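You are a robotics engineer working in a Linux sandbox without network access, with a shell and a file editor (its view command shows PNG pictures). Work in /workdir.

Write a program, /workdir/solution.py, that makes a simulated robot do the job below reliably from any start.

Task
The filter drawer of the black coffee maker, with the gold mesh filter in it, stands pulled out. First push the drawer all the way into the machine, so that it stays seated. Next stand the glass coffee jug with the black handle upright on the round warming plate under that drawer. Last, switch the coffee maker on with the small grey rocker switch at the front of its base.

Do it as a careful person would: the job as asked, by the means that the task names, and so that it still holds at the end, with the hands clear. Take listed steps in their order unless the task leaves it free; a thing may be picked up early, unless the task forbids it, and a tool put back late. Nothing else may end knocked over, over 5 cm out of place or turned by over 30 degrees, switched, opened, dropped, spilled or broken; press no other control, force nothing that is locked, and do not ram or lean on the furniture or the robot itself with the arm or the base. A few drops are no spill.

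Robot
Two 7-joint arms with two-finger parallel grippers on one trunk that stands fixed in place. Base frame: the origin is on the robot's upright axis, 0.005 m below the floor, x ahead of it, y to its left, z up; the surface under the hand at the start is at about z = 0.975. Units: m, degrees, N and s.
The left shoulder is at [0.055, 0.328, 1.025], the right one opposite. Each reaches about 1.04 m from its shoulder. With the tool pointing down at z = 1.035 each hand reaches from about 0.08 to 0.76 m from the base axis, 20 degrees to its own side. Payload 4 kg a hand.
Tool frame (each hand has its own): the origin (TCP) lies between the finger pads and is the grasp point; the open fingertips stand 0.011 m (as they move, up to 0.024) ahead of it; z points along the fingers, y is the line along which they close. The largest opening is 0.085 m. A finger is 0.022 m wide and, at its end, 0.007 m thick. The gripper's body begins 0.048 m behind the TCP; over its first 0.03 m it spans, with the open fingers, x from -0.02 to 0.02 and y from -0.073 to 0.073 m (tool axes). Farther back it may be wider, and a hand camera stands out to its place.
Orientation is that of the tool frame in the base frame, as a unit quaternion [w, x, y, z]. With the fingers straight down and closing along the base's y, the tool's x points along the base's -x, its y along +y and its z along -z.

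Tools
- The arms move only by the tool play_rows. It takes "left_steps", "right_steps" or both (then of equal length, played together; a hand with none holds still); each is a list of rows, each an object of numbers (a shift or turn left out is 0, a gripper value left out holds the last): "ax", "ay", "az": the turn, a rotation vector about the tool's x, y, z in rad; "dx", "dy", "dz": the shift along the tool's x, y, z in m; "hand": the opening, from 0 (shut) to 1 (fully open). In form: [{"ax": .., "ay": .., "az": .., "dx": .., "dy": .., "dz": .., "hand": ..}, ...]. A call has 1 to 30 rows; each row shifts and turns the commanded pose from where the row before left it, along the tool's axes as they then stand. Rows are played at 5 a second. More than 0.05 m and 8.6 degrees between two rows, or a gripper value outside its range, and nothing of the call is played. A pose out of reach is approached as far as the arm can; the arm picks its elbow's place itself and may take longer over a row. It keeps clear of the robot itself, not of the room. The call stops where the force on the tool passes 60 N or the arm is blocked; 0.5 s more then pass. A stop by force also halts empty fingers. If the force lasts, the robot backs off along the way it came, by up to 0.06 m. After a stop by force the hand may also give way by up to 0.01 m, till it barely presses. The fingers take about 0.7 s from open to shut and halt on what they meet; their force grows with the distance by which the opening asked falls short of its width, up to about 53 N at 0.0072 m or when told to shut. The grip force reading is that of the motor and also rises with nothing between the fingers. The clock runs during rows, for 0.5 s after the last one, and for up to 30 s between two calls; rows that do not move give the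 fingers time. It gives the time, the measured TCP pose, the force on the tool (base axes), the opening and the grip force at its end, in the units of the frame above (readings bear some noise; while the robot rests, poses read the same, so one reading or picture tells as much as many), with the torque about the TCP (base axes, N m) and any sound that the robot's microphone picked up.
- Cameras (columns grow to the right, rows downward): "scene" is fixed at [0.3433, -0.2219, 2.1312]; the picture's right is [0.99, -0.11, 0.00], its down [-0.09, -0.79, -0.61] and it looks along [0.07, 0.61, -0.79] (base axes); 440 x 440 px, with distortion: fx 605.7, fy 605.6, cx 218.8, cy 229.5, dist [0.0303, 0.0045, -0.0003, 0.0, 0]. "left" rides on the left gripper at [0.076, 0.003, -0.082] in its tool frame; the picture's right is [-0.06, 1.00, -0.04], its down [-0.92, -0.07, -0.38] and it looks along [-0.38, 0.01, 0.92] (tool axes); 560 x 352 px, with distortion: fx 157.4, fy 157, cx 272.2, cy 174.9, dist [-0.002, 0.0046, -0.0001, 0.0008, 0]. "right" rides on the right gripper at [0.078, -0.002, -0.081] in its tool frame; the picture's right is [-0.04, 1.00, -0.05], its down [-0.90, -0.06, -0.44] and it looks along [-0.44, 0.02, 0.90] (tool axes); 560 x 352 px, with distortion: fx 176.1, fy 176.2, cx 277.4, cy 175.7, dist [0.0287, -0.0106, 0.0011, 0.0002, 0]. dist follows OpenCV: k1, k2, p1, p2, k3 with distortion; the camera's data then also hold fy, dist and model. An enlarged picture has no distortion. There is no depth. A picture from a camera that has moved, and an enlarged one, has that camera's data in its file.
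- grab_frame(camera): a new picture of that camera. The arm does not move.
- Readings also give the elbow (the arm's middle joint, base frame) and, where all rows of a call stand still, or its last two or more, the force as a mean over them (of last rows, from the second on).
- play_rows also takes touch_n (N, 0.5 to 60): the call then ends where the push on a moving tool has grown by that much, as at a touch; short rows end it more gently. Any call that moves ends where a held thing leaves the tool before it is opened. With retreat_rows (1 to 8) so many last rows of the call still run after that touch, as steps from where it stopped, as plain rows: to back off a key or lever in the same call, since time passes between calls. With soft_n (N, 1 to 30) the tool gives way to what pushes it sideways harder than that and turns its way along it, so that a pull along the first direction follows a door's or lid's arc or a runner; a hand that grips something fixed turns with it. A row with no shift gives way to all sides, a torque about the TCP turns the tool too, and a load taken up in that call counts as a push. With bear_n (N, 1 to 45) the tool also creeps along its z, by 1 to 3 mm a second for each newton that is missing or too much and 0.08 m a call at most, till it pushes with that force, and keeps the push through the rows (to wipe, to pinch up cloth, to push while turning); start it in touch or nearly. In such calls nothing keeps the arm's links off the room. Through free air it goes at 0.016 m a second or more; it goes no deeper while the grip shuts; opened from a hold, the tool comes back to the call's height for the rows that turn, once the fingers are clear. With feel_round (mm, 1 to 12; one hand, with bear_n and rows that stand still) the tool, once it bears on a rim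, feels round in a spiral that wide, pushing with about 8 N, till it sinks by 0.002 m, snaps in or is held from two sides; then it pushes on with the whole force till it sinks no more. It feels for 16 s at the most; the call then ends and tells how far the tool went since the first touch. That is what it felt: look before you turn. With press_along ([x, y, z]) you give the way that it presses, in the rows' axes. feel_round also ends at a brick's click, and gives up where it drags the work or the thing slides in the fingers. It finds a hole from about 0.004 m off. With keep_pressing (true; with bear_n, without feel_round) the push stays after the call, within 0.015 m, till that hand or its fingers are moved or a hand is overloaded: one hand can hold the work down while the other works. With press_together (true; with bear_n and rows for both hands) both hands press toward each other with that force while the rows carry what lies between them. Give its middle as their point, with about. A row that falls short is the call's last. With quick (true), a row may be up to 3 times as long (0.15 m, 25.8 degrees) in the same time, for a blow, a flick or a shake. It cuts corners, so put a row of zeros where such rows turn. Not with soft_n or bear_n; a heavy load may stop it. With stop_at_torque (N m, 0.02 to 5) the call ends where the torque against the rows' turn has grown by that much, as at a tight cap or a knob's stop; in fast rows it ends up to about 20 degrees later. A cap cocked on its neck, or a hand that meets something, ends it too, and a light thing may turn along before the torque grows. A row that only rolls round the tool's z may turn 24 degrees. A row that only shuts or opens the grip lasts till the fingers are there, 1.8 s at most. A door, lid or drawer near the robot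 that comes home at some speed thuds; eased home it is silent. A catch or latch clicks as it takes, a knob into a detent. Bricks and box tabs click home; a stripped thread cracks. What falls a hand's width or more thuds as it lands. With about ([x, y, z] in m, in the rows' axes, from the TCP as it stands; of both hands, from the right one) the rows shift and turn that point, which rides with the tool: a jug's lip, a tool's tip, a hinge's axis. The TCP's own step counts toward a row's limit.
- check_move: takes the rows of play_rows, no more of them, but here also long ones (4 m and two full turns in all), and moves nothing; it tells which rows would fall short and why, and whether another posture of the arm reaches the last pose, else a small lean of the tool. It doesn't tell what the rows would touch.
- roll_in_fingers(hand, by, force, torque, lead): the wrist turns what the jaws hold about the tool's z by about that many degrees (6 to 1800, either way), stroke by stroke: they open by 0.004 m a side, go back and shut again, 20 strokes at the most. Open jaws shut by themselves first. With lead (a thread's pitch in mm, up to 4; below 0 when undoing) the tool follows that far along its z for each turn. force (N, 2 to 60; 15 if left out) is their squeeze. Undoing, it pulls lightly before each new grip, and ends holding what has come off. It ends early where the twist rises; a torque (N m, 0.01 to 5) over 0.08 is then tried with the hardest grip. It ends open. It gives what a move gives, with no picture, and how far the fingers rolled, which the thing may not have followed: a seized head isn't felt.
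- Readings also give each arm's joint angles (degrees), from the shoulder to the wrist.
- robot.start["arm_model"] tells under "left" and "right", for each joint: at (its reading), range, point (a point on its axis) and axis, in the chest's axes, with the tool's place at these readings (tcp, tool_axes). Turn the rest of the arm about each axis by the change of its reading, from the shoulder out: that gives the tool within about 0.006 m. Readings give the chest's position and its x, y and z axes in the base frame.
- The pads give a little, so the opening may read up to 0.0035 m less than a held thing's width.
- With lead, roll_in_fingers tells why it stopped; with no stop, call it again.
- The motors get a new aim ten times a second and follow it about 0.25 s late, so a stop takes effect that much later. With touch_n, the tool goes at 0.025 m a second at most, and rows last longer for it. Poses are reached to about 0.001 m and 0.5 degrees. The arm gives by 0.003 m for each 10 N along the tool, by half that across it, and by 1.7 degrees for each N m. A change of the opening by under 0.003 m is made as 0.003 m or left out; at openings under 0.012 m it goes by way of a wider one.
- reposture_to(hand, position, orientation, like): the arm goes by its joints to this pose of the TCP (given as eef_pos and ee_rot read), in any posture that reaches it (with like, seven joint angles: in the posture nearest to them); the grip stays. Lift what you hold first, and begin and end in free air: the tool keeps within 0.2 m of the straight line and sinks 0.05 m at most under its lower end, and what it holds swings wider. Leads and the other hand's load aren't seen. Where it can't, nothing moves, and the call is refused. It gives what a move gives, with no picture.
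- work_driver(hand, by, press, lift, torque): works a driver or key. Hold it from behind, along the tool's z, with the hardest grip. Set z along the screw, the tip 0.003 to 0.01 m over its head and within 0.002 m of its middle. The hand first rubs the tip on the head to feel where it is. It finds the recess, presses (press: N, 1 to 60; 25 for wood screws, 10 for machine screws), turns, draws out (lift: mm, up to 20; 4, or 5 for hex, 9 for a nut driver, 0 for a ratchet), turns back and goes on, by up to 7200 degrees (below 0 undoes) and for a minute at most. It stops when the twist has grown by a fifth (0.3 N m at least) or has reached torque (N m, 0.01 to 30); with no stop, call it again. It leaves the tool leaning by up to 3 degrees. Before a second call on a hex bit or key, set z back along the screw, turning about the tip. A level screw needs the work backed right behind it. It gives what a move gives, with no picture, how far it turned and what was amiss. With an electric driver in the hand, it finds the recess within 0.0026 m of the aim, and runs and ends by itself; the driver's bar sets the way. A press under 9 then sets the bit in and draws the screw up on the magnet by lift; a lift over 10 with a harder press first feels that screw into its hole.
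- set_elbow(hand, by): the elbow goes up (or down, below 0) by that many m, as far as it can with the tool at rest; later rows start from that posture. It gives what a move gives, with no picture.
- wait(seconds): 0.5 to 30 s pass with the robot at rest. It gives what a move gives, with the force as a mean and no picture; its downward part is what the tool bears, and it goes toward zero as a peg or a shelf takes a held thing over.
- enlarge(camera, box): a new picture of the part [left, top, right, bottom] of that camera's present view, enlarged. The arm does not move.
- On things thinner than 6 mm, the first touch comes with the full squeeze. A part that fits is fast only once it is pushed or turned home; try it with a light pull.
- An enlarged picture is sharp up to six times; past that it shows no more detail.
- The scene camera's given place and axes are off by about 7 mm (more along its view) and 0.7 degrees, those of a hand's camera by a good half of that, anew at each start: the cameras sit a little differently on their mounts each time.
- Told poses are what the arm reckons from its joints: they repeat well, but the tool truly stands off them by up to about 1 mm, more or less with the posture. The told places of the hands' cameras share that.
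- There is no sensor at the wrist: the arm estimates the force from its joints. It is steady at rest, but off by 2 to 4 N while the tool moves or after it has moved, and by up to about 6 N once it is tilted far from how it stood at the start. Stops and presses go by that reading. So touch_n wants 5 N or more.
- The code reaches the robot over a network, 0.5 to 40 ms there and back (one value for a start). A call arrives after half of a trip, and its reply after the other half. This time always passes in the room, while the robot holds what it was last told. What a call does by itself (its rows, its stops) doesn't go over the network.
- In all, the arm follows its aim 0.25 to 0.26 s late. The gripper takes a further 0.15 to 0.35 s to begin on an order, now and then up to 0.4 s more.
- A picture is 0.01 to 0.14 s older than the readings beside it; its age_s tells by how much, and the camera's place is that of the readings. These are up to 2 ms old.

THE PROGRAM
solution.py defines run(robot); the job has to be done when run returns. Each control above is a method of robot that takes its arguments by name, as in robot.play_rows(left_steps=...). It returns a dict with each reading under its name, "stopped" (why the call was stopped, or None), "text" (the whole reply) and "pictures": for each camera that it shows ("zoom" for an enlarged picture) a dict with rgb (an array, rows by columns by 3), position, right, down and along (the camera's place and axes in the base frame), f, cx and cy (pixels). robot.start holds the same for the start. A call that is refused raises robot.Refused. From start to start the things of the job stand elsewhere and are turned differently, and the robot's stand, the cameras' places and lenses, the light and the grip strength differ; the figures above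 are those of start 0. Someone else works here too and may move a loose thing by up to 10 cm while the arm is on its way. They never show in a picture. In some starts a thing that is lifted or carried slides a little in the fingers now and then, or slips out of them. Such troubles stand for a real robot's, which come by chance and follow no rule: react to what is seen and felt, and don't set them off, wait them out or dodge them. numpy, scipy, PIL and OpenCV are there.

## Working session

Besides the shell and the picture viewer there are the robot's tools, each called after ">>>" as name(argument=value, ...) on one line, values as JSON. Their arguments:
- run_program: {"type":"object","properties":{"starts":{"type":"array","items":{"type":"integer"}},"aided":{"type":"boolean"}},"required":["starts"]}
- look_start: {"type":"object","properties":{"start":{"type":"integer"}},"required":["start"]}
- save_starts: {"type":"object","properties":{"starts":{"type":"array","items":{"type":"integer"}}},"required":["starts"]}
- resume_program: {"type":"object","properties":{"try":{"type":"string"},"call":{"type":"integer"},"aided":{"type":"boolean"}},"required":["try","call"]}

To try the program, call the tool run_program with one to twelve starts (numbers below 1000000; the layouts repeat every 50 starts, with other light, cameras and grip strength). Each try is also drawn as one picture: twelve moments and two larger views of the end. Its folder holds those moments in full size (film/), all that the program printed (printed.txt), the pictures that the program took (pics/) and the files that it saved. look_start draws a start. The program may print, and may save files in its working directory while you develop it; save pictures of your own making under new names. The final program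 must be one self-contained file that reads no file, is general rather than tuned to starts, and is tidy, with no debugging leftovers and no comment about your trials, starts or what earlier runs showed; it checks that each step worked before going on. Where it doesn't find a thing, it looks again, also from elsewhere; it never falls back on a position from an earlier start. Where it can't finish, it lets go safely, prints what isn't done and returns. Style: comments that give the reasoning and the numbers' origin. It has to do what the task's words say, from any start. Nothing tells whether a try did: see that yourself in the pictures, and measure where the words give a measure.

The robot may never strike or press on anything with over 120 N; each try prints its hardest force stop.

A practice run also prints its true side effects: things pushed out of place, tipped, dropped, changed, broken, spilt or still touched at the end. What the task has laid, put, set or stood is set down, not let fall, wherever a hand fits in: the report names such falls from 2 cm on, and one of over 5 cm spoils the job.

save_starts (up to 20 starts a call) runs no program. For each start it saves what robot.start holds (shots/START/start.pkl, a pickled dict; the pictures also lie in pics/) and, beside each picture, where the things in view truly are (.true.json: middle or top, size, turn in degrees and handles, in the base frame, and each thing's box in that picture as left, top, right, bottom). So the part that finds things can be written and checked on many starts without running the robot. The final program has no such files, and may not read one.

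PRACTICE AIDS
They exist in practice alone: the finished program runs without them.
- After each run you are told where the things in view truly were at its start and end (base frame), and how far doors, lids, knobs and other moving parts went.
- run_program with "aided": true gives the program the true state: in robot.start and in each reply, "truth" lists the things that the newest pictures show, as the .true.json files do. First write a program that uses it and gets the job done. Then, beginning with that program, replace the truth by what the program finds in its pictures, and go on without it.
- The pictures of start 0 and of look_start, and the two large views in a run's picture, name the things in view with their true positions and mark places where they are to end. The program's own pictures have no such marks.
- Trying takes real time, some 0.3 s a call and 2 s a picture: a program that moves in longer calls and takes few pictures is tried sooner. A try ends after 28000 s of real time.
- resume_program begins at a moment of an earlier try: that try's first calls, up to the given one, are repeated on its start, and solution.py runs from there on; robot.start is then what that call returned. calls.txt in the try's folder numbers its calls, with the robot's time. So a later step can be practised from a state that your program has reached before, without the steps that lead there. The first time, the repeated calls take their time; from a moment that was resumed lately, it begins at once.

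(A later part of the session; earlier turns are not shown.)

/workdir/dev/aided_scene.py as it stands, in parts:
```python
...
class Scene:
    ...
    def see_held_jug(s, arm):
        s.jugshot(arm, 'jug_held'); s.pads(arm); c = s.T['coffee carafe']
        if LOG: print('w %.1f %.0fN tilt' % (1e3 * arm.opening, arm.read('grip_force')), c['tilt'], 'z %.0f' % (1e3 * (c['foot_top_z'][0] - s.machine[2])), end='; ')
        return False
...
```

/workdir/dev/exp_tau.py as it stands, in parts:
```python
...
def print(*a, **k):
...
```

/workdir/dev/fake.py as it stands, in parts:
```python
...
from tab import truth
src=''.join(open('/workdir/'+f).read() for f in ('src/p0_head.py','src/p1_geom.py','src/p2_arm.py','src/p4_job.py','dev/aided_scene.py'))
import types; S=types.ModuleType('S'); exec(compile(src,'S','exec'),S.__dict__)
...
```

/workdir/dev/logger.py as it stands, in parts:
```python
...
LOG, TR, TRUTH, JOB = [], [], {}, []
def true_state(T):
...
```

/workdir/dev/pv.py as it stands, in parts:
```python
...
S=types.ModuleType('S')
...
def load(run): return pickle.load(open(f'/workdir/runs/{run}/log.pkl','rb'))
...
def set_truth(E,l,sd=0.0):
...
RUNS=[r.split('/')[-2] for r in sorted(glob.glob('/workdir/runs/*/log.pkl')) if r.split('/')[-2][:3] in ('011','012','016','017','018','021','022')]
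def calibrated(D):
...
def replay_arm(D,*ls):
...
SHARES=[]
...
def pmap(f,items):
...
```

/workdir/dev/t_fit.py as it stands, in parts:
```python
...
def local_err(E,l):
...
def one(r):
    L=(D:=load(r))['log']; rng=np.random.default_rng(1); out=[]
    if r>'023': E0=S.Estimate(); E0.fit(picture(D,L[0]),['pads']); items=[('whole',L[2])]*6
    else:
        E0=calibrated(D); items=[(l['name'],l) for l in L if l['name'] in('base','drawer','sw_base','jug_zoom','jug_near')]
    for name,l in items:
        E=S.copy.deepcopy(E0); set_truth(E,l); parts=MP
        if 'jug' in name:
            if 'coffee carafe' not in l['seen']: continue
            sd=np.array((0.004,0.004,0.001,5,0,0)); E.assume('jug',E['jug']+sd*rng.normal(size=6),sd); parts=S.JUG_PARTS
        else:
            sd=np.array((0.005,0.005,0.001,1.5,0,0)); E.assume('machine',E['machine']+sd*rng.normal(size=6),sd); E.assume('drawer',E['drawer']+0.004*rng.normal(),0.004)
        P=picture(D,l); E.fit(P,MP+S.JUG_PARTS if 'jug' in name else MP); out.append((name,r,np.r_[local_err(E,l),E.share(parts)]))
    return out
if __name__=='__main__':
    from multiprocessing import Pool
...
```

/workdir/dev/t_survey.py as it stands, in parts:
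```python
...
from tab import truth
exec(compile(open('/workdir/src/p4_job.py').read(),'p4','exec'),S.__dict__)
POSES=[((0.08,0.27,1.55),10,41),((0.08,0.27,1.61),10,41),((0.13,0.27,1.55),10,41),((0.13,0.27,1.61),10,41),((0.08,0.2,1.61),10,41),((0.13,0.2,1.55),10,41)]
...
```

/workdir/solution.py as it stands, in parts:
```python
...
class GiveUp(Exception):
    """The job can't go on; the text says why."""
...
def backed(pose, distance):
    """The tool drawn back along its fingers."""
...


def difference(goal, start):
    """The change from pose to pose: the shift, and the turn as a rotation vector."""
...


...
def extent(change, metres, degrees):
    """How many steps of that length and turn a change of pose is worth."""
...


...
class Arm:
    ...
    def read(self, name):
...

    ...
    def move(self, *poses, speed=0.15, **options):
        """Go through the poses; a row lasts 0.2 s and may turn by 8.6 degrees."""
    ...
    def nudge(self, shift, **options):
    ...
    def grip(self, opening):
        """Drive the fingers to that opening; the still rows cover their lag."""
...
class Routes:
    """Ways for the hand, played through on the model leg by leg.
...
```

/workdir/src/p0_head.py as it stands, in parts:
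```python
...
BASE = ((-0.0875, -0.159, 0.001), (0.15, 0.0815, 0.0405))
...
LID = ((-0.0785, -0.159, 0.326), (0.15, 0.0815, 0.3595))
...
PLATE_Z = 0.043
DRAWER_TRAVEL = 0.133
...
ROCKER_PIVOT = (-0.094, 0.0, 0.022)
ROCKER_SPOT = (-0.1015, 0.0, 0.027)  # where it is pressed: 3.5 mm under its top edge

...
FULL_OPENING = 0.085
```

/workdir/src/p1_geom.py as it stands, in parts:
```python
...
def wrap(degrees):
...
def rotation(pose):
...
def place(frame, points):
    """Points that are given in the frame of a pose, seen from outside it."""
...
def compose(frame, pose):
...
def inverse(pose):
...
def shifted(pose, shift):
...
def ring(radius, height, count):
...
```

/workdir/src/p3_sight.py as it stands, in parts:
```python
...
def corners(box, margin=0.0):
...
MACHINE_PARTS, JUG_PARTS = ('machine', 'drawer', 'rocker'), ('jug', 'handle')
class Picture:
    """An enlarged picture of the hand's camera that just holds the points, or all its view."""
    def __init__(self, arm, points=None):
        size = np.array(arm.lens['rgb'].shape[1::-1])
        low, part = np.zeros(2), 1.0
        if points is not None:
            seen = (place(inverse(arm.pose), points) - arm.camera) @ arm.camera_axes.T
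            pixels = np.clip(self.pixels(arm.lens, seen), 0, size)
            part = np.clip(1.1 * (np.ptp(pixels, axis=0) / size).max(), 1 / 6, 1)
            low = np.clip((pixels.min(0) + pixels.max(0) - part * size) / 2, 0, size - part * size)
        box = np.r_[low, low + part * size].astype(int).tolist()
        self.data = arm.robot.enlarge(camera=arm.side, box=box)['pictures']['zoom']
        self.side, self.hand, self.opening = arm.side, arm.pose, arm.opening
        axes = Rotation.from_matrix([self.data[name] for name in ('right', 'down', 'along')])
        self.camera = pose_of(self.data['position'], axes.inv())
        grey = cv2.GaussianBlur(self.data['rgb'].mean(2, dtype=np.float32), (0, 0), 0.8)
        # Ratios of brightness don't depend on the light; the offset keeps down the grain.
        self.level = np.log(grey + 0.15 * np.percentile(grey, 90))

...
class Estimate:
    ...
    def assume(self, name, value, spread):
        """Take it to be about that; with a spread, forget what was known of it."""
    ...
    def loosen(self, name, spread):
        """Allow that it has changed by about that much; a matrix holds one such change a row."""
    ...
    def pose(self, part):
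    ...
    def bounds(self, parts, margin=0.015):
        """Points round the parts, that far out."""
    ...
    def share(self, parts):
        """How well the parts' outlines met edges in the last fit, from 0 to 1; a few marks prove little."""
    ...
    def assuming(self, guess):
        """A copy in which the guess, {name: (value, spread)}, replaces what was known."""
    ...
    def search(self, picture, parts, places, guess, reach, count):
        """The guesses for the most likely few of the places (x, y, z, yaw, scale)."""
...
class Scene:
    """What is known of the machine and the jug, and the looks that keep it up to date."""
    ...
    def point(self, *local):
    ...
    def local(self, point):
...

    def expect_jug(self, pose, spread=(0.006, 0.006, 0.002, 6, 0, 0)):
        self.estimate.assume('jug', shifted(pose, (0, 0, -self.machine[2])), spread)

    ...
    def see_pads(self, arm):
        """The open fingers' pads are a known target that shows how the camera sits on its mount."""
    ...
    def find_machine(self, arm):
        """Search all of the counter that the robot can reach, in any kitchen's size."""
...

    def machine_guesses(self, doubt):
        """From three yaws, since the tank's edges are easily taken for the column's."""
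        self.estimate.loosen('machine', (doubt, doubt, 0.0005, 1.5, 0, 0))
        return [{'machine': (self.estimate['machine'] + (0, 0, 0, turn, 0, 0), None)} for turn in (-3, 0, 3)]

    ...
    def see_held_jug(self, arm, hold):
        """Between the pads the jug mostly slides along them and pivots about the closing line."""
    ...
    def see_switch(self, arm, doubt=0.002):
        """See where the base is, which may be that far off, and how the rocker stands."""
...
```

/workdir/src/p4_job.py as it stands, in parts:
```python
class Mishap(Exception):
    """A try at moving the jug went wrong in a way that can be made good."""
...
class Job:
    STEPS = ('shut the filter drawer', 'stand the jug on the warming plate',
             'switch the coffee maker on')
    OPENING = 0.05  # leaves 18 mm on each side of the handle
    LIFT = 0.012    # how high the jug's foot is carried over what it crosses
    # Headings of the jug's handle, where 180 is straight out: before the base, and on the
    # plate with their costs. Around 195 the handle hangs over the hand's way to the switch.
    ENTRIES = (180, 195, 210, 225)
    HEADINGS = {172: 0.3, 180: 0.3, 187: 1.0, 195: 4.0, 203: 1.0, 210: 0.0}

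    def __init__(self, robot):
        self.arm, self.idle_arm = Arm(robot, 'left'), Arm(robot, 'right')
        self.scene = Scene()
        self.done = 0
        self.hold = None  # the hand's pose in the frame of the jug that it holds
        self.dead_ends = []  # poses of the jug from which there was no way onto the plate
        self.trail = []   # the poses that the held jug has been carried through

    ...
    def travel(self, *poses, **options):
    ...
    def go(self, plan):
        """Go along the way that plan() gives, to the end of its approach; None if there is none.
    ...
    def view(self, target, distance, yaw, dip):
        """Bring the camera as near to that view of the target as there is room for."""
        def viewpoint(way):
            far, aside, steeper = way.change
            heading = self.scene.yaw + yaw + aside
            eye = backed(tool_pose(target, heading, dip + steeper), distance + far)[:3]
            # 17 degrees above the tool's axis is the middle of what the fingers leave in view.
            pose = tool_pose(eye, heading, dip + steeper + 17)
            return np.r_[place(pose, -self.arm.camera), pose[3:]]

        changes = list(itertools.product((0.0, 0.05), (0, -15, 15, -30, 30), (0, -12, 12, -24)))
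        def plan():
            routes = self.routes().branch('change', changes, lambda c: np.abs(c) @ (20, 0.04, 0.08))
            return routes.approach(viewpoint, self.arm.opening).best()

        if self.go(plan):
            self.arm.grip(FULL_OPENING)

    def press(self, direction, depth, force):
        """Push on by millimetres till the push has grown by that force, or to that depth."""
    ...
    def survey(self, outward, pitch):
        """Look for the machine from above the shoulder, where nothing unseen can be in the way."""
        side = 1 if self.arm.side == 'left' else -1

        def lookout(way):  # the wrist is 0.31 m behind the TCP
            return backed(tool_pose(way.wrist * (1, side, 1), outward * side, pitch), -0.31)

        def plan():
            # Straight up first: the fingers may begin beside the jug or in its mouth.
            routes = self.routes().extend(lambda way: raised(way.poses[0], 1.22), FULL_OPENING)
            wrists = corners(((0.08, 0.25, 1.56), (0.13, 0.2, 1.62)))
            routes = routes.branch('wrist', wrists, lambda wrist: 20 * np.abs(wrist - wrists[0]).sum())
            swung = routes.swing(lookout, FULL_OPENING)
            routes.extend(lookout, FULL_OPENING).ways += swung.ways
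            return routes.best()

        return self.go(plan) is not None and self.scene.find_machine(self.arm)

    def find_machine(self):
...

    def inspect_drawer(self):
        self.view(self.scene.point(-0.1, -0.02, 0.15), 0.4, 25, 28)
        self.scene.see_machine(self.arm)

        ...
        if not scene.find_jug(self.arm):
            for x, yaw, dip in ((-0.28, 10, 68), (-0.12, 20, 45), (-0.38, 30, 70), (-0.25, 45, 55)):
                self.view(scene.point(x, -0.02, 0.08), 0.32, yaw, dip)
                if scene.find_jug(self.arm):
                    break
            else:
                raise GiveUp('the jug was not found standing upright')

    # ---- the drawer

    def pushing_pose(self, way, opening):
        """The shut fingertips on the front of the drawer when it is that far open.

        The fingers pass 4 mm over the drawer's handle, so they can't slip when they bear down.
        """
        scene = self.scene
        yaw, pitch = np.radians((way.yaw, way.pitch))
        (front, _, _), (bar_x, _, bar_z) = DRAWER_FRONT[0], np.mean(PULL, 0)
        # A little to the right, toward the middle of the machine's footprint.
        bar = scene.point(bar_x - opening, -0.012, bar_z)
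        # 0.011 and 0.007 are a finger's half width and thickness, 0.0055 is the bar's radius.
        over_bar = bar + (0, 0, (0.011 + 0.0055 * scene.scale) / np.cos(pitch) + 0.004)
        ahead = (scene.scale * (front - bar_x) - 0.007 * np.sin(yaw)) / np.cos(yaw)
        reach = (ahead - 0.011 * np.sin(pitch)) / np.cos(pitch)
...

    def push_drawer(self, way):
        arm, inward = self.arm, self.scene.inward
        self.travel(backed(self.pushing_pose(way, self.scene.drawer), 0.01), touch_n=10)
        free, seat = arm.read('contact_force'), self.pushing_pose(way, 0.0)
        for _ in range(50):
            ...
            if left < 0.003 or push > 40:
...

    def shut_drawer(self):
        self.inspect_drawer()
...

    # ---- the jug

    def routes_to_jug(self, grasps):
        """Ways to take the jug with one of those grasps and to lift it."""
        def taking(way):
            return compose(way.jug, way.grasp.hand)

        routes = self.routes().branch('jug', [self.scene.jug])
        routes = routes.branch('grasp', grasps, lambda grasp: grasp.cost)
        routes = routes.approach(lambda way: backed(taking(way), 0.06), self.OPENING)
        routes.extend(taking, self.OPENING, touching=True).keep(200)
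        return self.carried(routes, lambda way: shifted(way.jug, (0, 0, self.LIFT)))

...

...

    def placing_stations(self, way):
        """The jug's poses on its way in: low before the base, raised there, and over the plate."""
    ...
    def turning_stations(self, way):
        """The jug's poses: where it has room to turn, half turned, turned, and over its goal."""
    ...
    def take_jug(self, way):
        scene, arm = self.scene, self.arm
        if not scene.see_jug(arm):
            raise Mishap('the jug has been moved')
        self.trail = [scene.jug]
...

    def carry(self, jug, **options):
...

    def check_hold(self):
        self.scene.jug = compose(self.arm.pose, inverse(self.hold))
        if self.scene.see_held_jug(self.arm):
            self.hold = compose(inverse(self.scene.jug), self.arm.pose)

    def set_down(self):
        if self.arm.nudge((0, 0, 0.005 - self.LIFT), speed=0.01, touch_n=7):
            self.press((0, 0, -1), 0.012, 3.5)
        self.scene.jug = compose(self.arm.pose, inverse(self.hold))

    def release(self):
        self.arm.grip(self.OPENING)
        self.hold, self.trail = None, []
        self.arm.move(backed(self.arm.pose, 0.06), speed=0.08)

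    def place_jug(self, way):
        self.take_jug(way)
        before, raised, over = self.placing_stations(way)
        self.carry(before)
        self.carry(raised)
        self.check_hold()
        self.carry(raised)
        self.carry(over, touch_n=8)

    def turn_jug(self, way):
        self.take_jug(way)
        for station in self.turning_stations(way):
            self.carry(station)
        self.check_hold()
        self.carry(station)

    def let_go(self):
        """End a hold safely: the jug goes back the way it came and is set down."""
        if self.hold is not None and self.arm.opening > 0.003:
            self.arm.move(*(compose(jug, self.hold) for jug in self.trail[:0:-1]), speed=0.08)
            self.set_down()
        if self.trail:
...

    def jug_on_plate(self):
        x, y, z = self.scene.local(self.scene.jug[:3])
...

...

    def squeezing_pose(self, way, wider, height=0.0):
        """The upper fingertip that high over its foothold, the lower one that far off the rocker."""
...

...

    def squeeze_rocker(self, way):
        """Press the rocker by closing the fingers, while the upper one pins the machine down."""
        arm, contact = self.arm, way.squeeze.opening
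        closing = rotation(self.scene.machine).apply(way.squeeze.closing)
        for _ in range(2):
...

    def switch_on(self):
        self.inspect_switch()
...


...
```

```bash
cd /workdir/dev && cat > t_switch.py <<'E'
from t_fit import *
def one(r):
    L=(D:=load(r))['log']; E0=calibrated(D); out=[]; rng=np.random.default_rng(0)
    for i,l in enumerate(L[:-1]):
        if l['name']=='sw_base' and L[i+1]['name']=='switch':
            sc=S.Scene(); sc.estimate=E=S.copy.deepcopy(E0); set_truth(E,l,0.001); sc.jug_known=True
            E.assume('machine',E['machine']+np.array((0.003,0.003,0.001,1,0,0))*rng.normal(size=6),None); SHARES.clear()
            ok=sc.see_switch(replay_arm(D,l,L[i+1])); e=local_err(sc.last,l)
            dist=np.linalg.norm(np.array(l['pic']['position'])-sc.point(*S.ROCKER_PIVOT))
            out.append(f"{r} {i} d{dist:.2f} {ok} {SHARES} true {true_state(l['T'])[4]:.0f} err {e[:4].round(1)} {e[5]:.1f}")
    return out
if __name__=='__main__':
    print('\n'.join(sum(pmap(one,RUNS),[])))
E
export OMP_NUM_THREADS=1; time timeout 550 python3 t_switch.py > /tmp/sw.txt; wc -l /tmp/sw.txt; tail -60 /tmp/sw.txt
```

```text
90 /tmp/sw.txt
012_start34 24 d0.19 True [[0.87], [0.82]] true -12 err [ 2.1 -1.2  1.1  0.2] 10.9
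012_start34 27 d0.26 True [[0.84], [0.82]] true -12 err [-0.3 -0.8 -0.6  0.1] 0.9
012_start34 30 d0.19 True [[0.84], [0.83]] true -12 err [ 0.6 -0.8  1.3 -0. ] 2.1
012_start34 33 d0.26 True [[0.9], [0.8]] true -12 err [ 0.9 -0.9 -0.4  0.4] -0.4
012_start34 36 d0.19 True [[0.79], [0.72]] true -12 err [-0.8 -0.4 -0.3 -0.2] 28.8
012_start34 39 d0.26 True [[0.89], [0.81]] true -11 err [-0.3 -0.3 -0.2  0.2] 3.1
012_start5 31 d0.26 True [[0.87], [0.77]] true -12 err [ 0.6  0.5 -0.  -0.6] 2.5
012_start5 34 d0.19 True [[0.88], [0.71]] true -12 err [ 0.5  0.2 -0.6 -0.4] 0.8
012_start5 37 d0.26 True [[0.87], [0.88]] true -12 err [-0.8  0.1 -0.3  0.1] 0.3
012_start5 40 d0.19 True [[0.88], [0.72]] true -12 err [-1.  -0.1 -0.1 -0. ] -0.1
012_start5 43 d0.26 True [[0.92], [0.87]] true -12 err [ 0.2  0.2 -0.4 -0.1] 1.8
012_start5 46 d0.19 True [[0.9], [0.7]] true -12 err [-2.8 -0.1 -0.1 -0.5] -0.3
012_start5 49 d0.26 True [[0.86], [0.88]] true -11 err [-0.5  0.1  0.1 -0.1] -0.6
016_start0 28 d0.26 True [[0.91], [0.76]] true -12 err [-0.5 -1.3  0.2  0.3] 2.2
016_start0 31 d0.18 True [[0.85], [0.84]] true -12 err [ 3.9 -0.5 -1.5  0.6] 20.2
016_start0 34 d0.26 True [[0.9], [0.76]] true 12 err [-0.3 -0.8 -0.2  0.1] -0.1
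016_start13 28 d0.26 True [[0.93], [0.86]] true -12 err [-0.5 -0.4 -0.1  0.5] -0.2
016_start13 31 d0.18 True [[0.77], [0.86]] true -12 err [ 3.3  0.5 -1.4  0.4] 22.8
016_start13 34 d0.26 True [[0.93], [0.85]] true -12 err [-1.7 -0.4 -0.4  0.5] 1.3
016_start13 37 d0.17 True [[0.78], [0.89]] true -12 err [-0.1  0.4  0.1  2.8] 11.3
016_start13 40 d0.26 True [[0.89], [0.84]] true -12 err [-0.2  0.2 -0.6  0.4] 1.0
016_start13 43 d0.17 True [[0.8], [0.89]] true -12 err [-3.3  0.5  0.6  1.1] 3.5
016_start13 46 d0.26 True [[0.9], [0.85]] true -12 err [-0.6  0.  -0.1  0.3] 1.1
016_start27 28 d0.26 True [[0.88], [0.73]] true -12 err [-1.1  0.5 -1.1  0.4] 2.6
017_start13 32 d0.26 True [[0.92], [0.87]] true -12 err [-0.4 -0.6 -0.7  0.3] 1.0
017_start15 28 d0.26 True [[0.91], [0.86]] true -12 err [-0.6  0.1 -0.4  0.4] 1.3
017_start18 46 d0.26 True [[0.91], [0.75]] true -12 err [-0.  -0.1  0.7  0.6] -1.9
017_start31 39 d0.26 True [[0.92], [0.77]] true -12 err [-0.4  0.2  0.   0.2] -1.1
017_start63 28 d0.26 True [[0.93], [0.9]] true -12 err [-0.4 -0.5 -0.5  0.3] -0.6
017_start8 32 d0.26 True [[0.93], [0.86]] true -12 err [-0.4  0.3  0.4  0.3] -0.1
018_start0 28 d0.26 True [[0.9], [0.74]] true -12 err [-0.3 -0.3  0.2  0.2] 2.2
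018_start0 31 d0.17 True [[0.88], [0.72]] true -12 err [-0.4  0.2 -0.8  0.5] 0.9
018_start0 34 d0.26 True [[0.83], [0.73]] true 12 err [-1.  -0.6 -0.3  0.1] 0.9
018_start13 34 d0.26 True [[0.91], [0.85]] true -12 err [-0.4  0.2 -0.3  0.9] 1.0
021_start13 28 d0.26 True [[0.9], [0.85]] true -12 err [-0.1  0.3 -0.2  0.5] 1.1
021_start13 31 d0.20 False [[0.76], [0.66]] true -12 err [-0.6  1.6 -0.1 -0. ] 2.4
021_start13 34 d0.26 True [[0.92], [0.82]] true 12 err [-1.4 -0.2 -0.5  0.7] 0.9
021_start27 28 d0.26 True [[0.89], [0.72]] true -12 err [-0.4 -0.1 -0.7  0.4] -0.9
021_start27 31 d0.20 True [[0.82], [0.7]] true -12 err [-0.9  0.1 -1.   0.2] -2.8
021_start27 34 d0.26 True [[0.9], [0.73]] true 12 err [-1.4  0.3 -1.2  0.6] 1.1
022_start1 28 d0.26 True [[0.93], [0.78]] true -12 err [-0.2 -0.8  0.5  0.3] -0.4
022_start1 31 d0.20 False [[0.85], [0.64]] true -12 err [-0.1  0.7 -0.1  0. ] 1.5
022_start1 34 d0.18 False [[0.73], [0.62]] true 12 err [-2.1 -0.  -0.2  0.8] -22.4
022_start13 39 d0.26 True [[0.91], [0.83]] true -12 err [-0.  -0.1 -0.4  0.7] 1.3
022_start13 42 d0.20 True [[0.84], [0.69]] true -12 err [0.5 1.2 0.1 0.4] -0.1
022_start13 45 d0.26 True [[0.91], [0.83]] true 12 err [-0.9  0.2 -0.7  0.3] -0.9
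022_start19 46 d0.26 True [[0.92], [0.78]] true -12 err [ 0.2 -0.2  1.   0.4] -0.2
022_start19 49 d0.20 False [[0.84], [0.63]] true -12 err [-1.4  0.5 -0.9  0.2] 0.4
022_start19 52 d0.27 True [[0.94], [0.68]] true 12 err [-0.5  0.3  0.7 -0.1] -0.3
022_start24 28 d0.26 True [[0.88], [0.72]] true -12 err [-0.7  0.7 -0.5  0.4] 4.1
022_start24 31 d0.20 False [[0.78], [0.66]] true -12 err [-0.4  0.5 -0.5  0.5] 1.6
022_start24 34 d0.26 True [[0.9], [0.76]] true 12 err [-1.2  0.3 -1.  -0.4] -0.3
022_start37 45 d0.26 True [[0.87], [0.69]] true -12 err [-0.1  0.5  0.5 -0.3] -0.4
022_start37 48 d0.21 True [[0.88], [0.81]] true -12 err [-0.4  0.6 -0.2  0.1] -0.8
022_start37 51 d0.28 False [[0.87], [0.66]] true -12 err [-0.6 -0.5  0.  -0.8] -0.5
022_start37 54 d0.21 True [[0.88], [0.79]] true -12 err [-0.6  0.  -0.2 -0.1] -0.9
022_start37 57 d0.26 True [[0.92], [0.69]] true 12 err [-0.9  0.   1.1 -0.3] 0.1
022_start6 28 d0.26 True [[0.92], [0.84]] true -12 err [-0.7  0.7 -0.4  0.6] 0.3
022_start6 31 d0.19 True [[0.83], [0.72]] true -12 err [-1.   1.  -0.2  0.6] -2.7
022_start6 34 d0.26 True [[0.89], [0.77]] true 12 err [-0.8  1.4 -0.9 -0. ] 0.1
real	0m23.282s
user	0m45.159s
sys	0m0.781s
```

```bash
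cd /workdir/dev && awk '{d=substr($3,2); e=$NF; if(e<0)e=-e; if (d>0.24 && (e>2.5 || $4=="False")) print}' /tmp/sw.txt; echo; grep -c 'd0.2[5-9]' /tmp/sw.txt
cat > t_held.py <<'E'
from t_fit import *
def one(r):
    L=(D:=load(r))['log']; E0=calibrated(D); out=[]; hold=None
    for i,l in enumerate(L):
        if l['name']=='jug_near': j0=true_state(l['T'])[3]; hold=None
        if l['name']=='jug_held':
            if hold is None: hold=S.compose(S.inverse(S.shifted(j0,(0,0,0.012))),l['pose'])
            sc=S.Scene(); sc.estimate=E=S.copy.deepcopy(E0); set_truth(E,l,0.001); sc.jug_known=True; SHARES.clear()
            exp=S.compose(l['pose'],S.inverse(hold))
            ok=sc.see_held_jug(replay_arm(D,l),hold); J=sc.last.pose('jug'); c=l['T']['coffee carafe']; k=sc.scale
            low=lambda J:S.place(J,k*S.ring(0.053,0,24))[:,2].min()
            cen=lambda J:S.place(J,k*np.array((0.0235,0,0.0745)))
            tilt=np.degrees(np.arccos(S.rotation(J).as_matrix()[2,2]))
            out.append(f"{r} {i} w{l['opening']*1e3:.0f} p{S.wrap(l['pose'][5]-90):.0f} {int(ok)} {SHARES[0]} tilt {c['tilt']} got {tilt:.1f} foot err {1e3*(low(J)-c['foot_top_z'][0]):.1f} was {1e3*(low(exp)-c['foot_top_z'][0]):.1f}  xy {1e3*np.linalg.norm((cen(J)-c['centre'])[:2]):.1f} was {1e3*np.linalg.norm((cen(exp)-c['centre'])[:2]):.1f} {'' if 'coffee carafe' in l['seen'] else 'UNSEEN'}")
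    return out
if __name__=='__main__':
    print('\n'.join(sum(pmap(one,[r for r in RUNS if r>'016']),[])))
E
export OMP_NUM_THREADS=1; time timeout 550 python3 t_held.py > /tmp/h.txt; wc -l /tmp/h.txt; cat /tmp/h.txt | sed 's/_start/_/' | head -70
```

```text
012_start34 21 d0.26 True [[0.89], [0.79]] true -12 err [-0.1 -1.3 -0.2  0.5] 4.0
012_start34 39 d0.26 True [[0.89], [0.81]] true -11 err [-0.3 -0.3 -0.2  0.2] 3.1
016_start27 28 d0.26 True [[0.88], [0.73]] true -12 err [-1.1  0.5 -1.1  0.4] 2.6
022_start24 28 d0.26 True [[0.88], [0.72]] true -12 err [-0.7  0.7 -0.5  0.4] 4.1
022_start37 51 d0.28 False [[0.87], [0.66]] true -12 err [-0.6 -0.5  0.  -0.8] -0.5

57
90 /tmp/h.txt
016_0 14 w14 p90 1 [0.94, 0.94] tilt 1 got 1.4 foot err -0.7 was 2.0  xy 2.1 was 1.0 
016_0 16 w14 p90 1 [0.91, 0.9] tilt 0 got 0.5 foot err -0.7 was 0.4  xy 0.6 was 1.4 
016_0 21 w14 p40 1 [0.86, 0.91] tilt 1 got 0.6 foot err 0.3 was 1.0  xy 0.9 was 0.0 
016_0 23 w14 p39 1 [0.9, 0.93] tilt 0 got 1.0 foot err 0.5 was 0.8  xy 1.9 was 0.8 
016_13 14 w15 p69 1 [0.94, 0.94] tilt 1 got 2.5 foot err -6.4 was 3.0  xy 1.5 was 2.3 
016_13 16 w15 p70 1 [0.91, 0.91] tilt 3 got 3.8 foot err -4.7 was 8.7  xy 2.1 was 4.7 
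016_13 21 w15 p45 1 [0.8, 0.88] tilt 0 got 0.2 foot err 1.1 was 0.0  xy 0.3 was 1.0 
016_13 23 w15 p45 1 [0.87, 0.92] tilt 0 got 0.6 foot err 0.8 was -0.2  xy 0.4 was 1.0 
016_27 14 w13 p90 1 [0.91, 0.92] tilt 0 got 0.3 foot err -0.0 was 1.0  xy 0.5 was 0.0 
016_27 16 w13 p90 1 [0.88, 0.86] tilt 0 got 0.6 foot err -0.1 was 1.1  xy 0.8 was 0.7 
016_27 21 w13 p45 1 [0.88, 0.92] tilt 0 got 0.5 foot err 0.0 was 2.0  xy 2.0 was 1.0 
016_27 23 w13 p46 1 [0.9, 0.93] tilt 3 got 3.0 foot err 0.3 was 6.2  xy 2.8 was 6.5 
017_13 18 w15 p70 1 [0.94, 0.93] tilt 0 got 1.9 foot err -7.2 was 2.0  xy 1.2 was 1.0 
017_13 20 w15 p70 1 [0.94, 0.94] tilt 2 got 3.6 foot err -6.6 was 6.2  xy 0.9 was 1.5 
017_13 25 w15 p46 1 [0.79, 0.87] tilt 1 got 0.6 foot err 0.7 was 2.0  xy 0.6 was 2.0 
017_13 27 w15 p45 1 [0.87, 0.91] tilt 0 got 0.7 foot err 0.6 was 1.1  xy 0.4 was 2.1 
017_15 14 w8 p90 1 [0.79, 0.79] tilt 0 got 7.0 foot err -3.5 was 13.0  xy 1.6 was 8.9 
017_15 16 w6 p90 0 [0.68, 0.61] tilt 0 got 11.5 foot err -8.7 was 14.4  xy 13.8 was 11.3 
017_15 21 w15 p39 1 [0.77, 0.82] tilt 0 got 4.6 foot err 0.2 was 12.0  xy 1.4 was 5.0 
017_15 23 w15 p42 1 [0.77, 0.8] tilt 2 got 6.8 foot err 2.1 was 13.3  xy 0.1 was 5.3 
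017_18 14 w15 p70 1 [0.83, 0.84] tilt 0 got 1.2 foot err -0.0 was 0.0  xy 0.7 was 1.4 
017_18 16 w15 p70 1 [0.79, 0.78] tilt 3 got 2.6 foot err 1.0 was 8.5  xy 0.4 was 1.9 
017_18 25 w7 p90 0 [0.68, 0.76] tilt 4 got 4.9 foot err -3.2 was 11.0  xy 5.2 was 13.3 
017_18 27 w7 p90 1 [0.68, 0.77] tilt 3 got 4.1 foot err -3.4 was 9.7  xy 5.3 was 13.7 
017_18 32 w14 p39 1 [0.84, 0.9] tilt 0 got 0.5 foot err 0.9 was 0.0  xy 0.6 was 1.4 
017_18 34 w14 p39 1 [0.92, 0.94] tilt 2 got 1.0 foot err 4.9 was 4.6  xy 2.7 was 2.9 
017_18 39 w14 p39 1 [0.85, 0.9] tilt 0 got 0.5 foot err 1.5 was 1.0  xy 0.5 was 1.0 
017_18 41 w14 p39 1 [0.92, 0.94] tilt 1 got 1.2 foot err 1.1 was 0.6  xy 1.3 was 0.6 
017_31 14 w7 p90 0 [0.67, 0.76] tilt 3 got 4.0 foot err -3.4 was 9.0  xy 5.6 was 11.7 
017_31 16 w6 p90 0 [0.54, 0.65] tilt 6 got 2.5 foot err 8.1 was 16.2  xy 10.8 was 16.1 
017_31 25 w15 p90 0 [0.63, 0.79] tilt 1 got 1.9 foot err -2.8 was 2.0  xy 0.4 was 2.2 
017_31 27 w15 p90 0 [0.61, 0.76] tilt 0 got 1.7 foot err -4.0 was 0.7  xy 0.4 was 2.9 
017_31 32 w15 p40 1 [0.87, 0.92] tilt 4 got 2.8 foot err 5.1 was 11.0  xy 0.9 was 3.2 
017_31 34 w14 p40 1 [0.89, 0.92] tilt 4 got 3.4 foot err 2.7 was 8.4  xy 1.5 was 7.5 
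017_63 14 w15 p70 1 [0.89, 0.89] tilt 0 got 1.4 foot err 0.7 was 0.0  xy 3.1 was 0.0 
017_63 16 w15 p70 1 [0.75, 0.75] tilt 3 got 3.4 foot err -1.1 was 12.8  xy 4.2 was 3.0 
017_63 21 w15 p45 1 [0.81, 0.89] tilt 0 got 0.2 foot err 0.1 was 0.0  xy 0.9 was 1.0 
017_63 23 w15 p46 1 [0.85, 0.91] tilt 3 got 2.6 foot err 0.8 was 5.5  xy 0.4 was 0.7 
017_8 14 w15 p90 0 [0.65, 0.83] tilt 0 got 0.8 foot err -0.5 was 1.0  xy 1.1 was 1.4 
017_8 16 w15 p90 1 [0.72, 0.83] tilt 0 got 2.3 foot err 1.5 was 1.0  xy 3.5 was 2.1 
017_8 25 w15 p45 1 [0.81, 0.89] tilt 0 got 0.6 foot err 2.0 was 1.0  xy 0.1 was 1.4 
017_8 27 w15 p45 1 [0.9, 0.94] tilt 0 got 0.4 foot err 0.9 was 0.7  xy 1.3 was 1.7 
018_0 14 w14 p90 1 [0.9, 0.9] tilt 0 got 1.4 foot err -1.7 was 0.0  xy 2.6 was 1.0 
018_0 16 w14 p90 1 [0.93, 0.91] tilt 5 got 4.0 foot err 2.6 was 14.0  xy 1.0 was 7.8 
018_0 21 w14 p40 1 [0.85, 0.91] tilt 0 got 0.6 foot err -0.2 was 0.0  xy 0.7 was 1.0 
018_0 23 w14 p39 1 [0.87, 0.9] tilt 4 got 3.1 foot err 3.5 was 12.1  xy 2.0 was 4.3 
018_13 18 w15 p90 1 [0.88, 0.87] tilt 0 got 0.4 foot err -0.7 was 1.0  xy 0.7 was 1.4 
018_13 20 w15 p90 1 [0.92, 0.92] tilt 3 got 0.9 foot err 2.8 was 7.3  xy 2.0 was 3.0 
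018_13 27 w15 p45 1 [0.8, 0.87] tilt 0 got 1.0 foot err -1.3 was 1.0  xy 1.6 was 1.0 
018_13 29 w15 p45 1 [0.88, 0.92] tilt 0 got 1.2 foot err 0.4 was 0.2  xy 1.0 was 0.6 
021_13 14 w7 p90 1 [0.7, 0.78] tilt 4 got 4.2 foot err -4.1 was 10.0  xy 7.8 was 14.3 
021_13 16 w7 p90 0 [0.64, 0.72] tilt 3 got 3.2 foot err -1.4 was 8.7  xy 7.2 was 13.5 
021_13 21 w15 p46 1 [0.81, 0.88] tilt 1 got 0.6 foot err 1.1 was 3.0  xy 1.0 was 1.4 
021_13 23 w15 p45 1 [0.87, 0.92] tilt 0 got 0.1 foot err 0.2 was 1.2  xy 0.2 was 1.3 
021_27 14 w13 p90 1 [0.92, 0.92] tilt 0 got 0.3 foot err 0.0 was 1.0  xy 0.4 was 1.4 
021_27 16 w13 p90 1 [0.89, 0.88] tilt 0 got 0.3 foot err -0.8 was 0.2  xy 0.4 was 0.6 
021_27 21 w13 p39 1 [0.85, 0.88] tilt 0 got 0.5 foot err 0.5 was 1.0  xy 0.9 was 2.0 
021_27 23 w13 p38 1 [0.89, 0.92] tilt 0 got 0.6 foot err 0.7 was 0.4  xy 0.8 was 1.4 
022_1 14 w13 p89 1 [0.89, 0.86] tilt 1 got 0.7 foot err -0.1 was 2.0  xy 1.4 was 1.4 
022_1 16 w13 p90 1 [0.91, 0.89] tilt 5 got 4.4 foot err 2.9 was 15.3  xy 1.5 was 8.1 
022_1 21 w13 p45 1 [0.83, 0.87] tilt 0 got 0.3 foot err 1.5 was 2.0  xy 0.3 was 1.0 
022_1 23 w13 p45 1 [0.89, 0.9] tilt 0 got 0.7 foot err 0.8 was 1.3  xy 1.2 was 1.0 
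022_13 18 w7 p90 1 [0.76, 0.76] tilt 5 got 5.7 foot err 0.4 was 18.0  xy 6.8 was 14.8 
022_13 20 w7 p90 0 [0.67, 0.67] tilt 5 got 2.9 foot err 11.0 was 17.6  xy 10.4 was 15.0 
022_13 25 w15 p90 1 [0.85, 0.83] tilt 1 got 0.8 foot err -0.7 was 1.0  xy 0.9 was 1.0 
022_13 27 w15 p90 1 [0.91, 0.9] tilt 0 got 0.3 foot err 0.2 was 0.8  xy 1.8 was 1.6 
022_13 32 w15 p39 1 [0.83, 0.89] tilt 0 got 0.8 foot err 1.2 was 0.0  xy 0.9 was 1.0 
022_13 34 w15 p39 1 [0.86, 0.91] tilt 0 got 0.2 foot err 0.0 was -0.2  xy 0.2 was 0.9 
022_19 14 w7 p90 1 [0.75, 0.83] tilt 0 got 2.6 foot err -6.6 was -0.0  xy 3.8 was 7.2 
022_19 16 w7 p90 1 [0.75, 0.82] tilt 0 got 3.3 foot err -11.1 was -1.5  xy 3.4 was 7.7 
real	0m5.526s
user	0m9.626s
sys	0m0.640s
```

```bash
cd /workdir && cp -r src dev/src_bak_$(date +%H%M) && python3 - <<'E'
import re
def sub(path, old, new):
    s=open(path).read(); assert s.count(old)==1,(path,old[:50],s.count(old)); open(path,'w').write(s.replace(old,new))
P='src/p3_sight.py'
s=open(P).read()
i=s.index('    def machine_guesses(self, doubt):')
s=s[:i]+'''    def machine_guesses(self, doubt=0.008):
        """A push may have shifted it. Three yaws, as the tank's edges are easily taken for the column's."""
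        self.estimate.loosen('machine', (doubt, doubt, 0.0005, 1.5, 0, 0))
        return [{'machine': (self.estimate['machine'] + (0, 0, 0, turn, 0, 0), None)}
                for turn in (-3, 0, 3)]

    def see_machine(self, arm):
        """See where the machine is and how far its drawer is open."""
        whole = self.estimate.assuming({'drawer': (DRAWER_TRAVEL, 0)}).bounds(MACHINE_PARTS)
        guesses = [{**guess, 'drawer': (opening, 0.008)} for guess in self.machine_guesses()
                   for opening in np.linspace(0, DRAWER_TRAVEL, 9)]
        fit = self.fits(Picture(arm, whole), self.parts, guesses, MACHINE_PARTS)[0]
        if not self.accept(fit, ['machine'], ['drawer']):
            return False
        self.estimate.loosen('drawer', 0.002)
        head = np.r_[self.estimate.bounds(['drawer']), self.point(*corners(LID)[:4])]
        for points in (self.point(*corners(BASE, 0.015)), head):
            self.estimate.fit(Picture(arm, points), self.parts)
        if self.kitchen is None:
            self.kitchen = self.machine
        return True

    def find_jug(self, arm):
        """Search the counter before the machine for the jug's body, then all round it for the handle."""
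        def guess(x, y, z, heading, turn):
            return {'jug': ((x, y, z, heading, 0, 0), (0.006, 0.006, 0.001, turn, 0, 0))}

        spots = self.point(*itertools.product(np.arange(-0.5, -0.13, 0.004), np.arange(-0.2, 0.09, 0.004), [0]))
        places, picture = np.c_[spots, np.tile((0, self.scale), (len(spots), 1))], Picture(arm)
        guesses = self.estimate.search(picture, ['jug'], places, lambda x, y, *_: guess(x, y, 0, 0, 0), 0.003, 8)
        guesses.append(guess(*self.machine[:2], self.scale * PLATE_Z, 0, 0))
        body = self.fits(picture, (*MACHINE_PARTS, 'jug'), guesses, ['jug'])[0]
        picture = Picture(arm, np.r_[body.bounds(['jug']), place(body.pose('jug'), ring(0.11, 0.13, 12))])
        guesses = [guess(*body['jug'][:3], heading, 7) for heading in range(0, 360, 18)]
        fit = self.fits(picture, MACHINE_PARTS + JUG_PARTS, guesses, JUG_PARTS)[0]
        self.jug_known = self.accept(fit, ['jug'], ['handle'])
        return self.jug_known

    def see_jug(self, arm, pose, spread=(0.006, 0.006, 0.002, 6, 0, 0)):
        """Look for the jug at about that pose."""
        self.expect_jug(pose, spread)
        picture = Picture(arm, self.estimate.bounds(JUG_PARTS))
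        return self.accept(self.estimate.assuming({}).fit(picture, self.parts), ['jug'], JUG_PARTS)

    def jug_in_place(self, arm):
        """See whether the jug stands where it was last seen or set down, and where exactly."""
        expected = self.jug
        return self.see_jug(arm, expected) and extent(difference(self.jug, expected), 0.012, 10) < 1

    def see_held_jug(self, arm, hold):
        """Between the pads the jug mostly slides along them and pivots about the closing line."""
        jug = compose(arm.pose, inverse(hold))
        slips = [compose(compose(arm.pose, slip), inverse(hold)) - jug
                 for slip in np.diag((0.005, 0.001, 0.005, 2, 2, 5))]
        return self.see_jug(arm, jug, wrap(slips))

    def see_base(self, arm, doubt=0.008):
        """See where the front of the base is, which may be that far off."""
        picture = Picture(arm, self.point(*corners(((-0.1, -0.16, 0), (0, 0.08, 0.045)), 0.015)))
        fits = self.fits(picture, self.parts, self.machine_guesses(doubt), MACHINE_PARTS)
        return self.accept(fits[0], MACHINE_PARTS)

    def see_rocker(self, arm):
        """See how the rocker stands."""
        self.estimate.assume('rocker', 0, ROCKER_THROW)
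        if not self.see_base(arm):
            return False
        picture = Picture(arm, self.point(*corners(((-0.105, -0.065, -0.005), (-0.085, 0.025, 0.048)))))
        guesses = [{'rocker': (angle, 6)} for angle in (-ROCKER_THROW, 0, ROCKER_THROW)]
        return self.accept(self.fits(picture, self.parts, guesses, ['rocker'])[0], MACHINE_PARTS)
'''
s=s.replace("def expect_jug(self, pose, spread=(0.006, 0.006, 0.002, 6, 0, 0)):","def expect_jug(self, pose, spread=None):")
open(P,'w').write(s)
sub('src/p0_head.py',"ROCKER_SPOT =","ROCKER_THROW = 12  # degrees to either side; with its top pressed in, it is on\nROCKER_SPOT =")

J='src/p4_job.py'
s=open(J).read()
def between(a,b,new):
    global s
    i=s.index(a); j=s.index(b,i) if b else len(s); s=s[:i]+new+s[j:]
between("    STEPS = (","    OPENING = 0.05","")
s=s.replace("        self.done = 0\n","")
s=s.replace("""        if self.go(plan):
            self.arm.grip(FULL_OPENING)
""","""        self.go(plan)
        self.arm.grip(FULL_OPENING)  # shut fingers would hide the middle of the view
""")
s=s.replace("""        return self.go(plan) is not None and self.scene.find_machine(self.arm)
""","""        if self.go(plan) is None:
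            return False
        self.scene.see_pads(self.arm)
        return self.scene.find_machine(self.arm)
""")
between("    def inspect_drawer(self):","    # ---- the drawer",'''    def inspect(self, see, what, *views):
        """Look from one view after the other; where all fail, first find the machine afresh."""
        for _ in range(2):
            for target, distance, yaw, dip in views:
                self.view(self.scene.point(*target), distance, yaw, dip)
                if see(self.arm):
                    return
            self.find_machine()
        raise GiveUp(f'{what} could not be made out')

''')
s=s.replace("""    # ---- the drawer

""",'''    # ---- the drawer

    def drawer_is_shut(self):
        self.inspect(self.scene.see_machine, 'the drawer', *(
            ((-0.1, -0.02, 0.15), 0.4, yaw, dip) for yaw, dip in ((25, 28), (38, 38), (12, 20))))
        return self.scene.drawer < 0.004  # what sight may be off

''')
between("    def push_drawer(self, way):","        free, seat =",'''    def push_drawer(self):
        arm, inward = self.arm, self.scene.inward
        arm.grip(0.0)
        way = self.go(self.plan_pushing)
        if way is None:
            raise GiveUp('the hand has no way to the drawer')
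        self.travel(backed(self.pushing_pose(way, self.scene.drawer), 0.01), touch_n=10)
''')
between("    def shut_drawer(self):","    def routes_to_jug",'''    # ---- the jug

    def jug_is_on_plate(self):
        scene = self.scene
        if not (scene.jug_known and scene.jug_in_place(self.arm) or scene.find_jug(self.arm)):
            self.inspect(scene.find_jug, 'an upright jug', *(
                ((x, -0.02, 0.08), 0.32, yaw, dip)
                for x, yaw, dip in ((-0.28, 10, 68), (-0.12, 20, 45), (-0.38, 30, 70), (-0.25, 45, 55))))
        x, y, z = scene.local(scene.jug[:3])
        return np.hypot(x, y) < 0.012 and z > PLATE_Z / 2

''')
s=s.replace("        if not scene.see_jug(arm):\n","        if not scene.jug_in_place(arm):\n")
between("    def check_hold(self):","    def let_go(self):",'''    def check_hold(self):
        """See how the jug has slid in the fingers; the next move makes up for it."""
        if self.arm.opening < 0.003:
            raise Mishap('the jug slipped out of the fingers')
        seen = self.scene.see_held_jug(self.arm, self.hold)
        self.hold = compose(inverse(self.scene.jug), self.arm.pose)
        return seen

    def set_down(self):
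        if self.arm.nudge((0, 0, 0.005 - self.LIFT), speed=0.01, touch_n=7):
            self.press((0, 0, -1), 0.02, 3.5)
        self.scene.expect_jug(np.r_[compose(self.arm.pose, inverse(self.hold))[:4], 0, 0])

    def release(self):
        self.arm.grip(self.OPENING)
        self.hold, self.trail = None, []
        self.arm.move(backed(self.arm.pose, 0.06), speed=0.08)

    def place_jug(self, way):
        self.take_jug(way)
        before, level, over = self.placing_stations(way)
        self.carry(before)
        for station in (level, over):
            self.carry(station, touch_n=8)
            if not self.check_hold():
                raise Mishap('the jug has slid far in the fingers')
            self.carry(station, touch_n=8)

    def turn_jug(self, way):
        self.take_jug(way)
        for station in self.turning_stations(way):
            self.carry(station)
        self.check_hold()
        self.carry(station)

''')
between("    def jug_on_plate(self):","    def squeezing_pose",'''    def move_jug(self):
        """Put the jug on the plate or, if its handle is out of reach for that, turn it first."""
        self.arm.grip(self.OPENING)
        way = self.go(self.plan_placing)
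        if way is not None:
            self.place_jug(way)
        else:
            self.dead_ends.append(self.scene.jug)
            way = self.go(self.plan_turning)
            if way is None:
                raise GiveUp('the hand has no way to take the jug')
            self.turn_jug(way)
        self.set_down()
        self.release()

    # ---- the switch

    def machine_is_on(self):
        self.inspect(self.scene.see_rocker, 'the switch', *(
            ((-0.09, -0.01, 0.04), 0.25, yaw, dip) for yaw, dip in ((20, 38), (38, 34), (5, 30))))
        return self.scene.rocker > ROCKER_THROW / 2

''')
between("    def squeeze_rocker(self, way):","        closing = rotation(self.scene.machine)",'''    def squeeze_rocker(self):
        """Press the rocker by closing the fingers, while the upper one pins the machine down."""
        arm = self.arm
        arm.grip(0.04)
        way = self.go(self.plan_switching)
        if way is None:
            raise GiveUp('the hand has no way to the switch')
        contact = way.squeeze.opening
        arm.grip(contact + 0.008)
        self.scene.see_base(arm, 0.002)
''')
between("    def switch_on(self):",None,'''    # ---- the whole

    def achieve(self, is_done, attempt, tries):
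        """Try till the look shows that it is done."""
        while True:
            try:
                if is_done():
                    return
                if tries > 0:
                    attempt()
            except Mishap as mishap:
                print(f'Trying again: {mishap}')
                self.let_go()
            tries -= 1
            if tries < 0:
                raise GiveUp('every try failed')


def run(robot):
    job = Job(robot)
    drawer = 'shut the filter drawer', job.drawer_is_shut, job.push_drawer, 3
    jug = 'stand the jug on the warming plate', job.jug_is_on_plate, job.move_jug, 8
    switch = 'switch the coffee maker on', job.machine_is_on, job.squeeze_rocker, 4
    # The first two steps are looked at again in the end, which also takes the hand well away.
    steps = [drawer, jug, switch, drawer, jug]
    try:
        job.find_machine()
        while steps:
            job.achieve(*steps[0][1:])
            del steps[0]
    except (GiveUp, Mishap, robot.Refused) as reason:
        job.let_go()
        print(f'Not done: {"; ".join(step[0] for step in steps[:-2] or steps[:1])} ({reason}).')
''')
open(J,'w').write(s)
E
cat > dev/report.py <<'E'

# ---- practice reporting
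def errors(sc):
    if 'filter drawer' not in TRUTH: return None
    m, k, d, j, r = true_state(TRUTH); M = sc.machine; c = TRUTH['coffee carafe']
    e = place(inverse(m), sc.point(-0.09, 0, 0.04)) - k * np.array((-0.09, 0, 0.04))
    cen = place(sc.jug, sc.scale * np.array((0.0235, 0, 0.0745)))
    return dict(m='%.0f,%.0f,%.0f,%.1f' % (*(e * 1e3), M[3] - m[3]), d='%.0f/%.0f' % (sc.drawer * 1e3, d * 1e3), r='%.0f/%.0f' % (sc.rocker, r),
                j='%.0f,%.0f' % (1e3 * np.linalg.norm((cen - c['centre'])[:2]), wrap(sc.jug[3] - j[3])))
SH = []
_acc = Scene.accept
def accept(self, fit, *checks): SH.append(min(fit.share(p) for p in checks)); return _acc(self, fit, *checks)
Scene.accept = accept
def watch(name, tag, keys):
    f = getattr(Scene, name)
    def g(self, *a, **k):
        SH.clear(); ok = f(self, *a, **k); e = errors(self)
        if e is None: e = dict(m='', d='%.0f' % (1e3 * self.drawer), r='%.0f' % self.rocker, j='')
        print(f"{tag}{'' if ok else '!'}{100 * min(SH):.0f}", *(e[x] for x in keys if e[x]), end='; '); return ok
    setattr(Scene, name, g)
for a in (('see_machine', 'M', 'md'), ('find_jug', 'FJ', 'j'), ('jug_in_place', 'J', 'j'), ('see_held_jug', 'H', 'j'), ('see_rocker', 'R', 'mr')): watch(*a)
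_best = Routes.best
def best(self):
    w = _best(self)
    if w is None: print('-', end=' '); return w
    if hasattr(w, 'grasp'): print('\n', 'turn %.0f' % w.turn[0] if hasattr(w, 'turn') else 'place %d' % w.heading, '%.0fmm p%.0f c%.1f' % (w.grasp.thickness * 1e3, wrap(w.grasp.hand[5] - 90), w.cost), end='; ')
    if w.swing: print('swing', end=' ')
    return w
Routes.best = best
E
cat > dev/mk.sh <<'E'
#!/bin/bash
cd /workdir; cat src/p[0-4]*.py dev/logger.py dev/report.py "$@" > solution.py; python3 -m py_compile solution.py && python3 -m pyflakes solution.py 2>/dev/null | head
E
chmod +x dev/mk.sh; dev/mk.sh; cd dev; OMP_NUM_THREADS=1 timeout 550 python3 t_held.py > /tmp/h2.txt; python3 - <<'E'
import re,numpy as np
for f in('/tmp/h.txt','/tmp/h2.txt'):
    A=np.array([[float(x) for x in re.search(r'w(\S+) p(\S+) .*tilt (\S+) got (\S+) foot err (\S+) .*xy (\S+)',l).groups()] for l in open(f)])
    for n,m in(('rim',A[:,0]<10),('top',(A[:,0]>10)&(A[:,1]>50)),('side',(A[:,0]>10)&(A[:,1]<50))):
        B=np.abs(np.c_[A[m,3]-A[m,2],A[m,4:]]); print(f,n,m.sum(),B.mean(0).round(1),B.max(0).round(1))
E
```

```text
/tmp/h.txt rim 16 [2.8 5.  6.1] [11.5 11.1 13.8]
/tmp/h.txt top 34 [1.2 2.1 1.4] [7.4 7.6 4.2]
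/tmp/h.txt side 40 [0.8 1.1 1. ] [4.8 5.1 2.8]
/tmp/h2.txt rim 16 [2.4 5.6 7. ] [10.6 11.8 14.1]
/tmp/h2.txt top 34 [1.3 2.5 1.5] [5.9 7.3 3.8]
/tmp/h2.txt side 40 [0.8 1.  1.3] [4.3 5.6 3.5]
```

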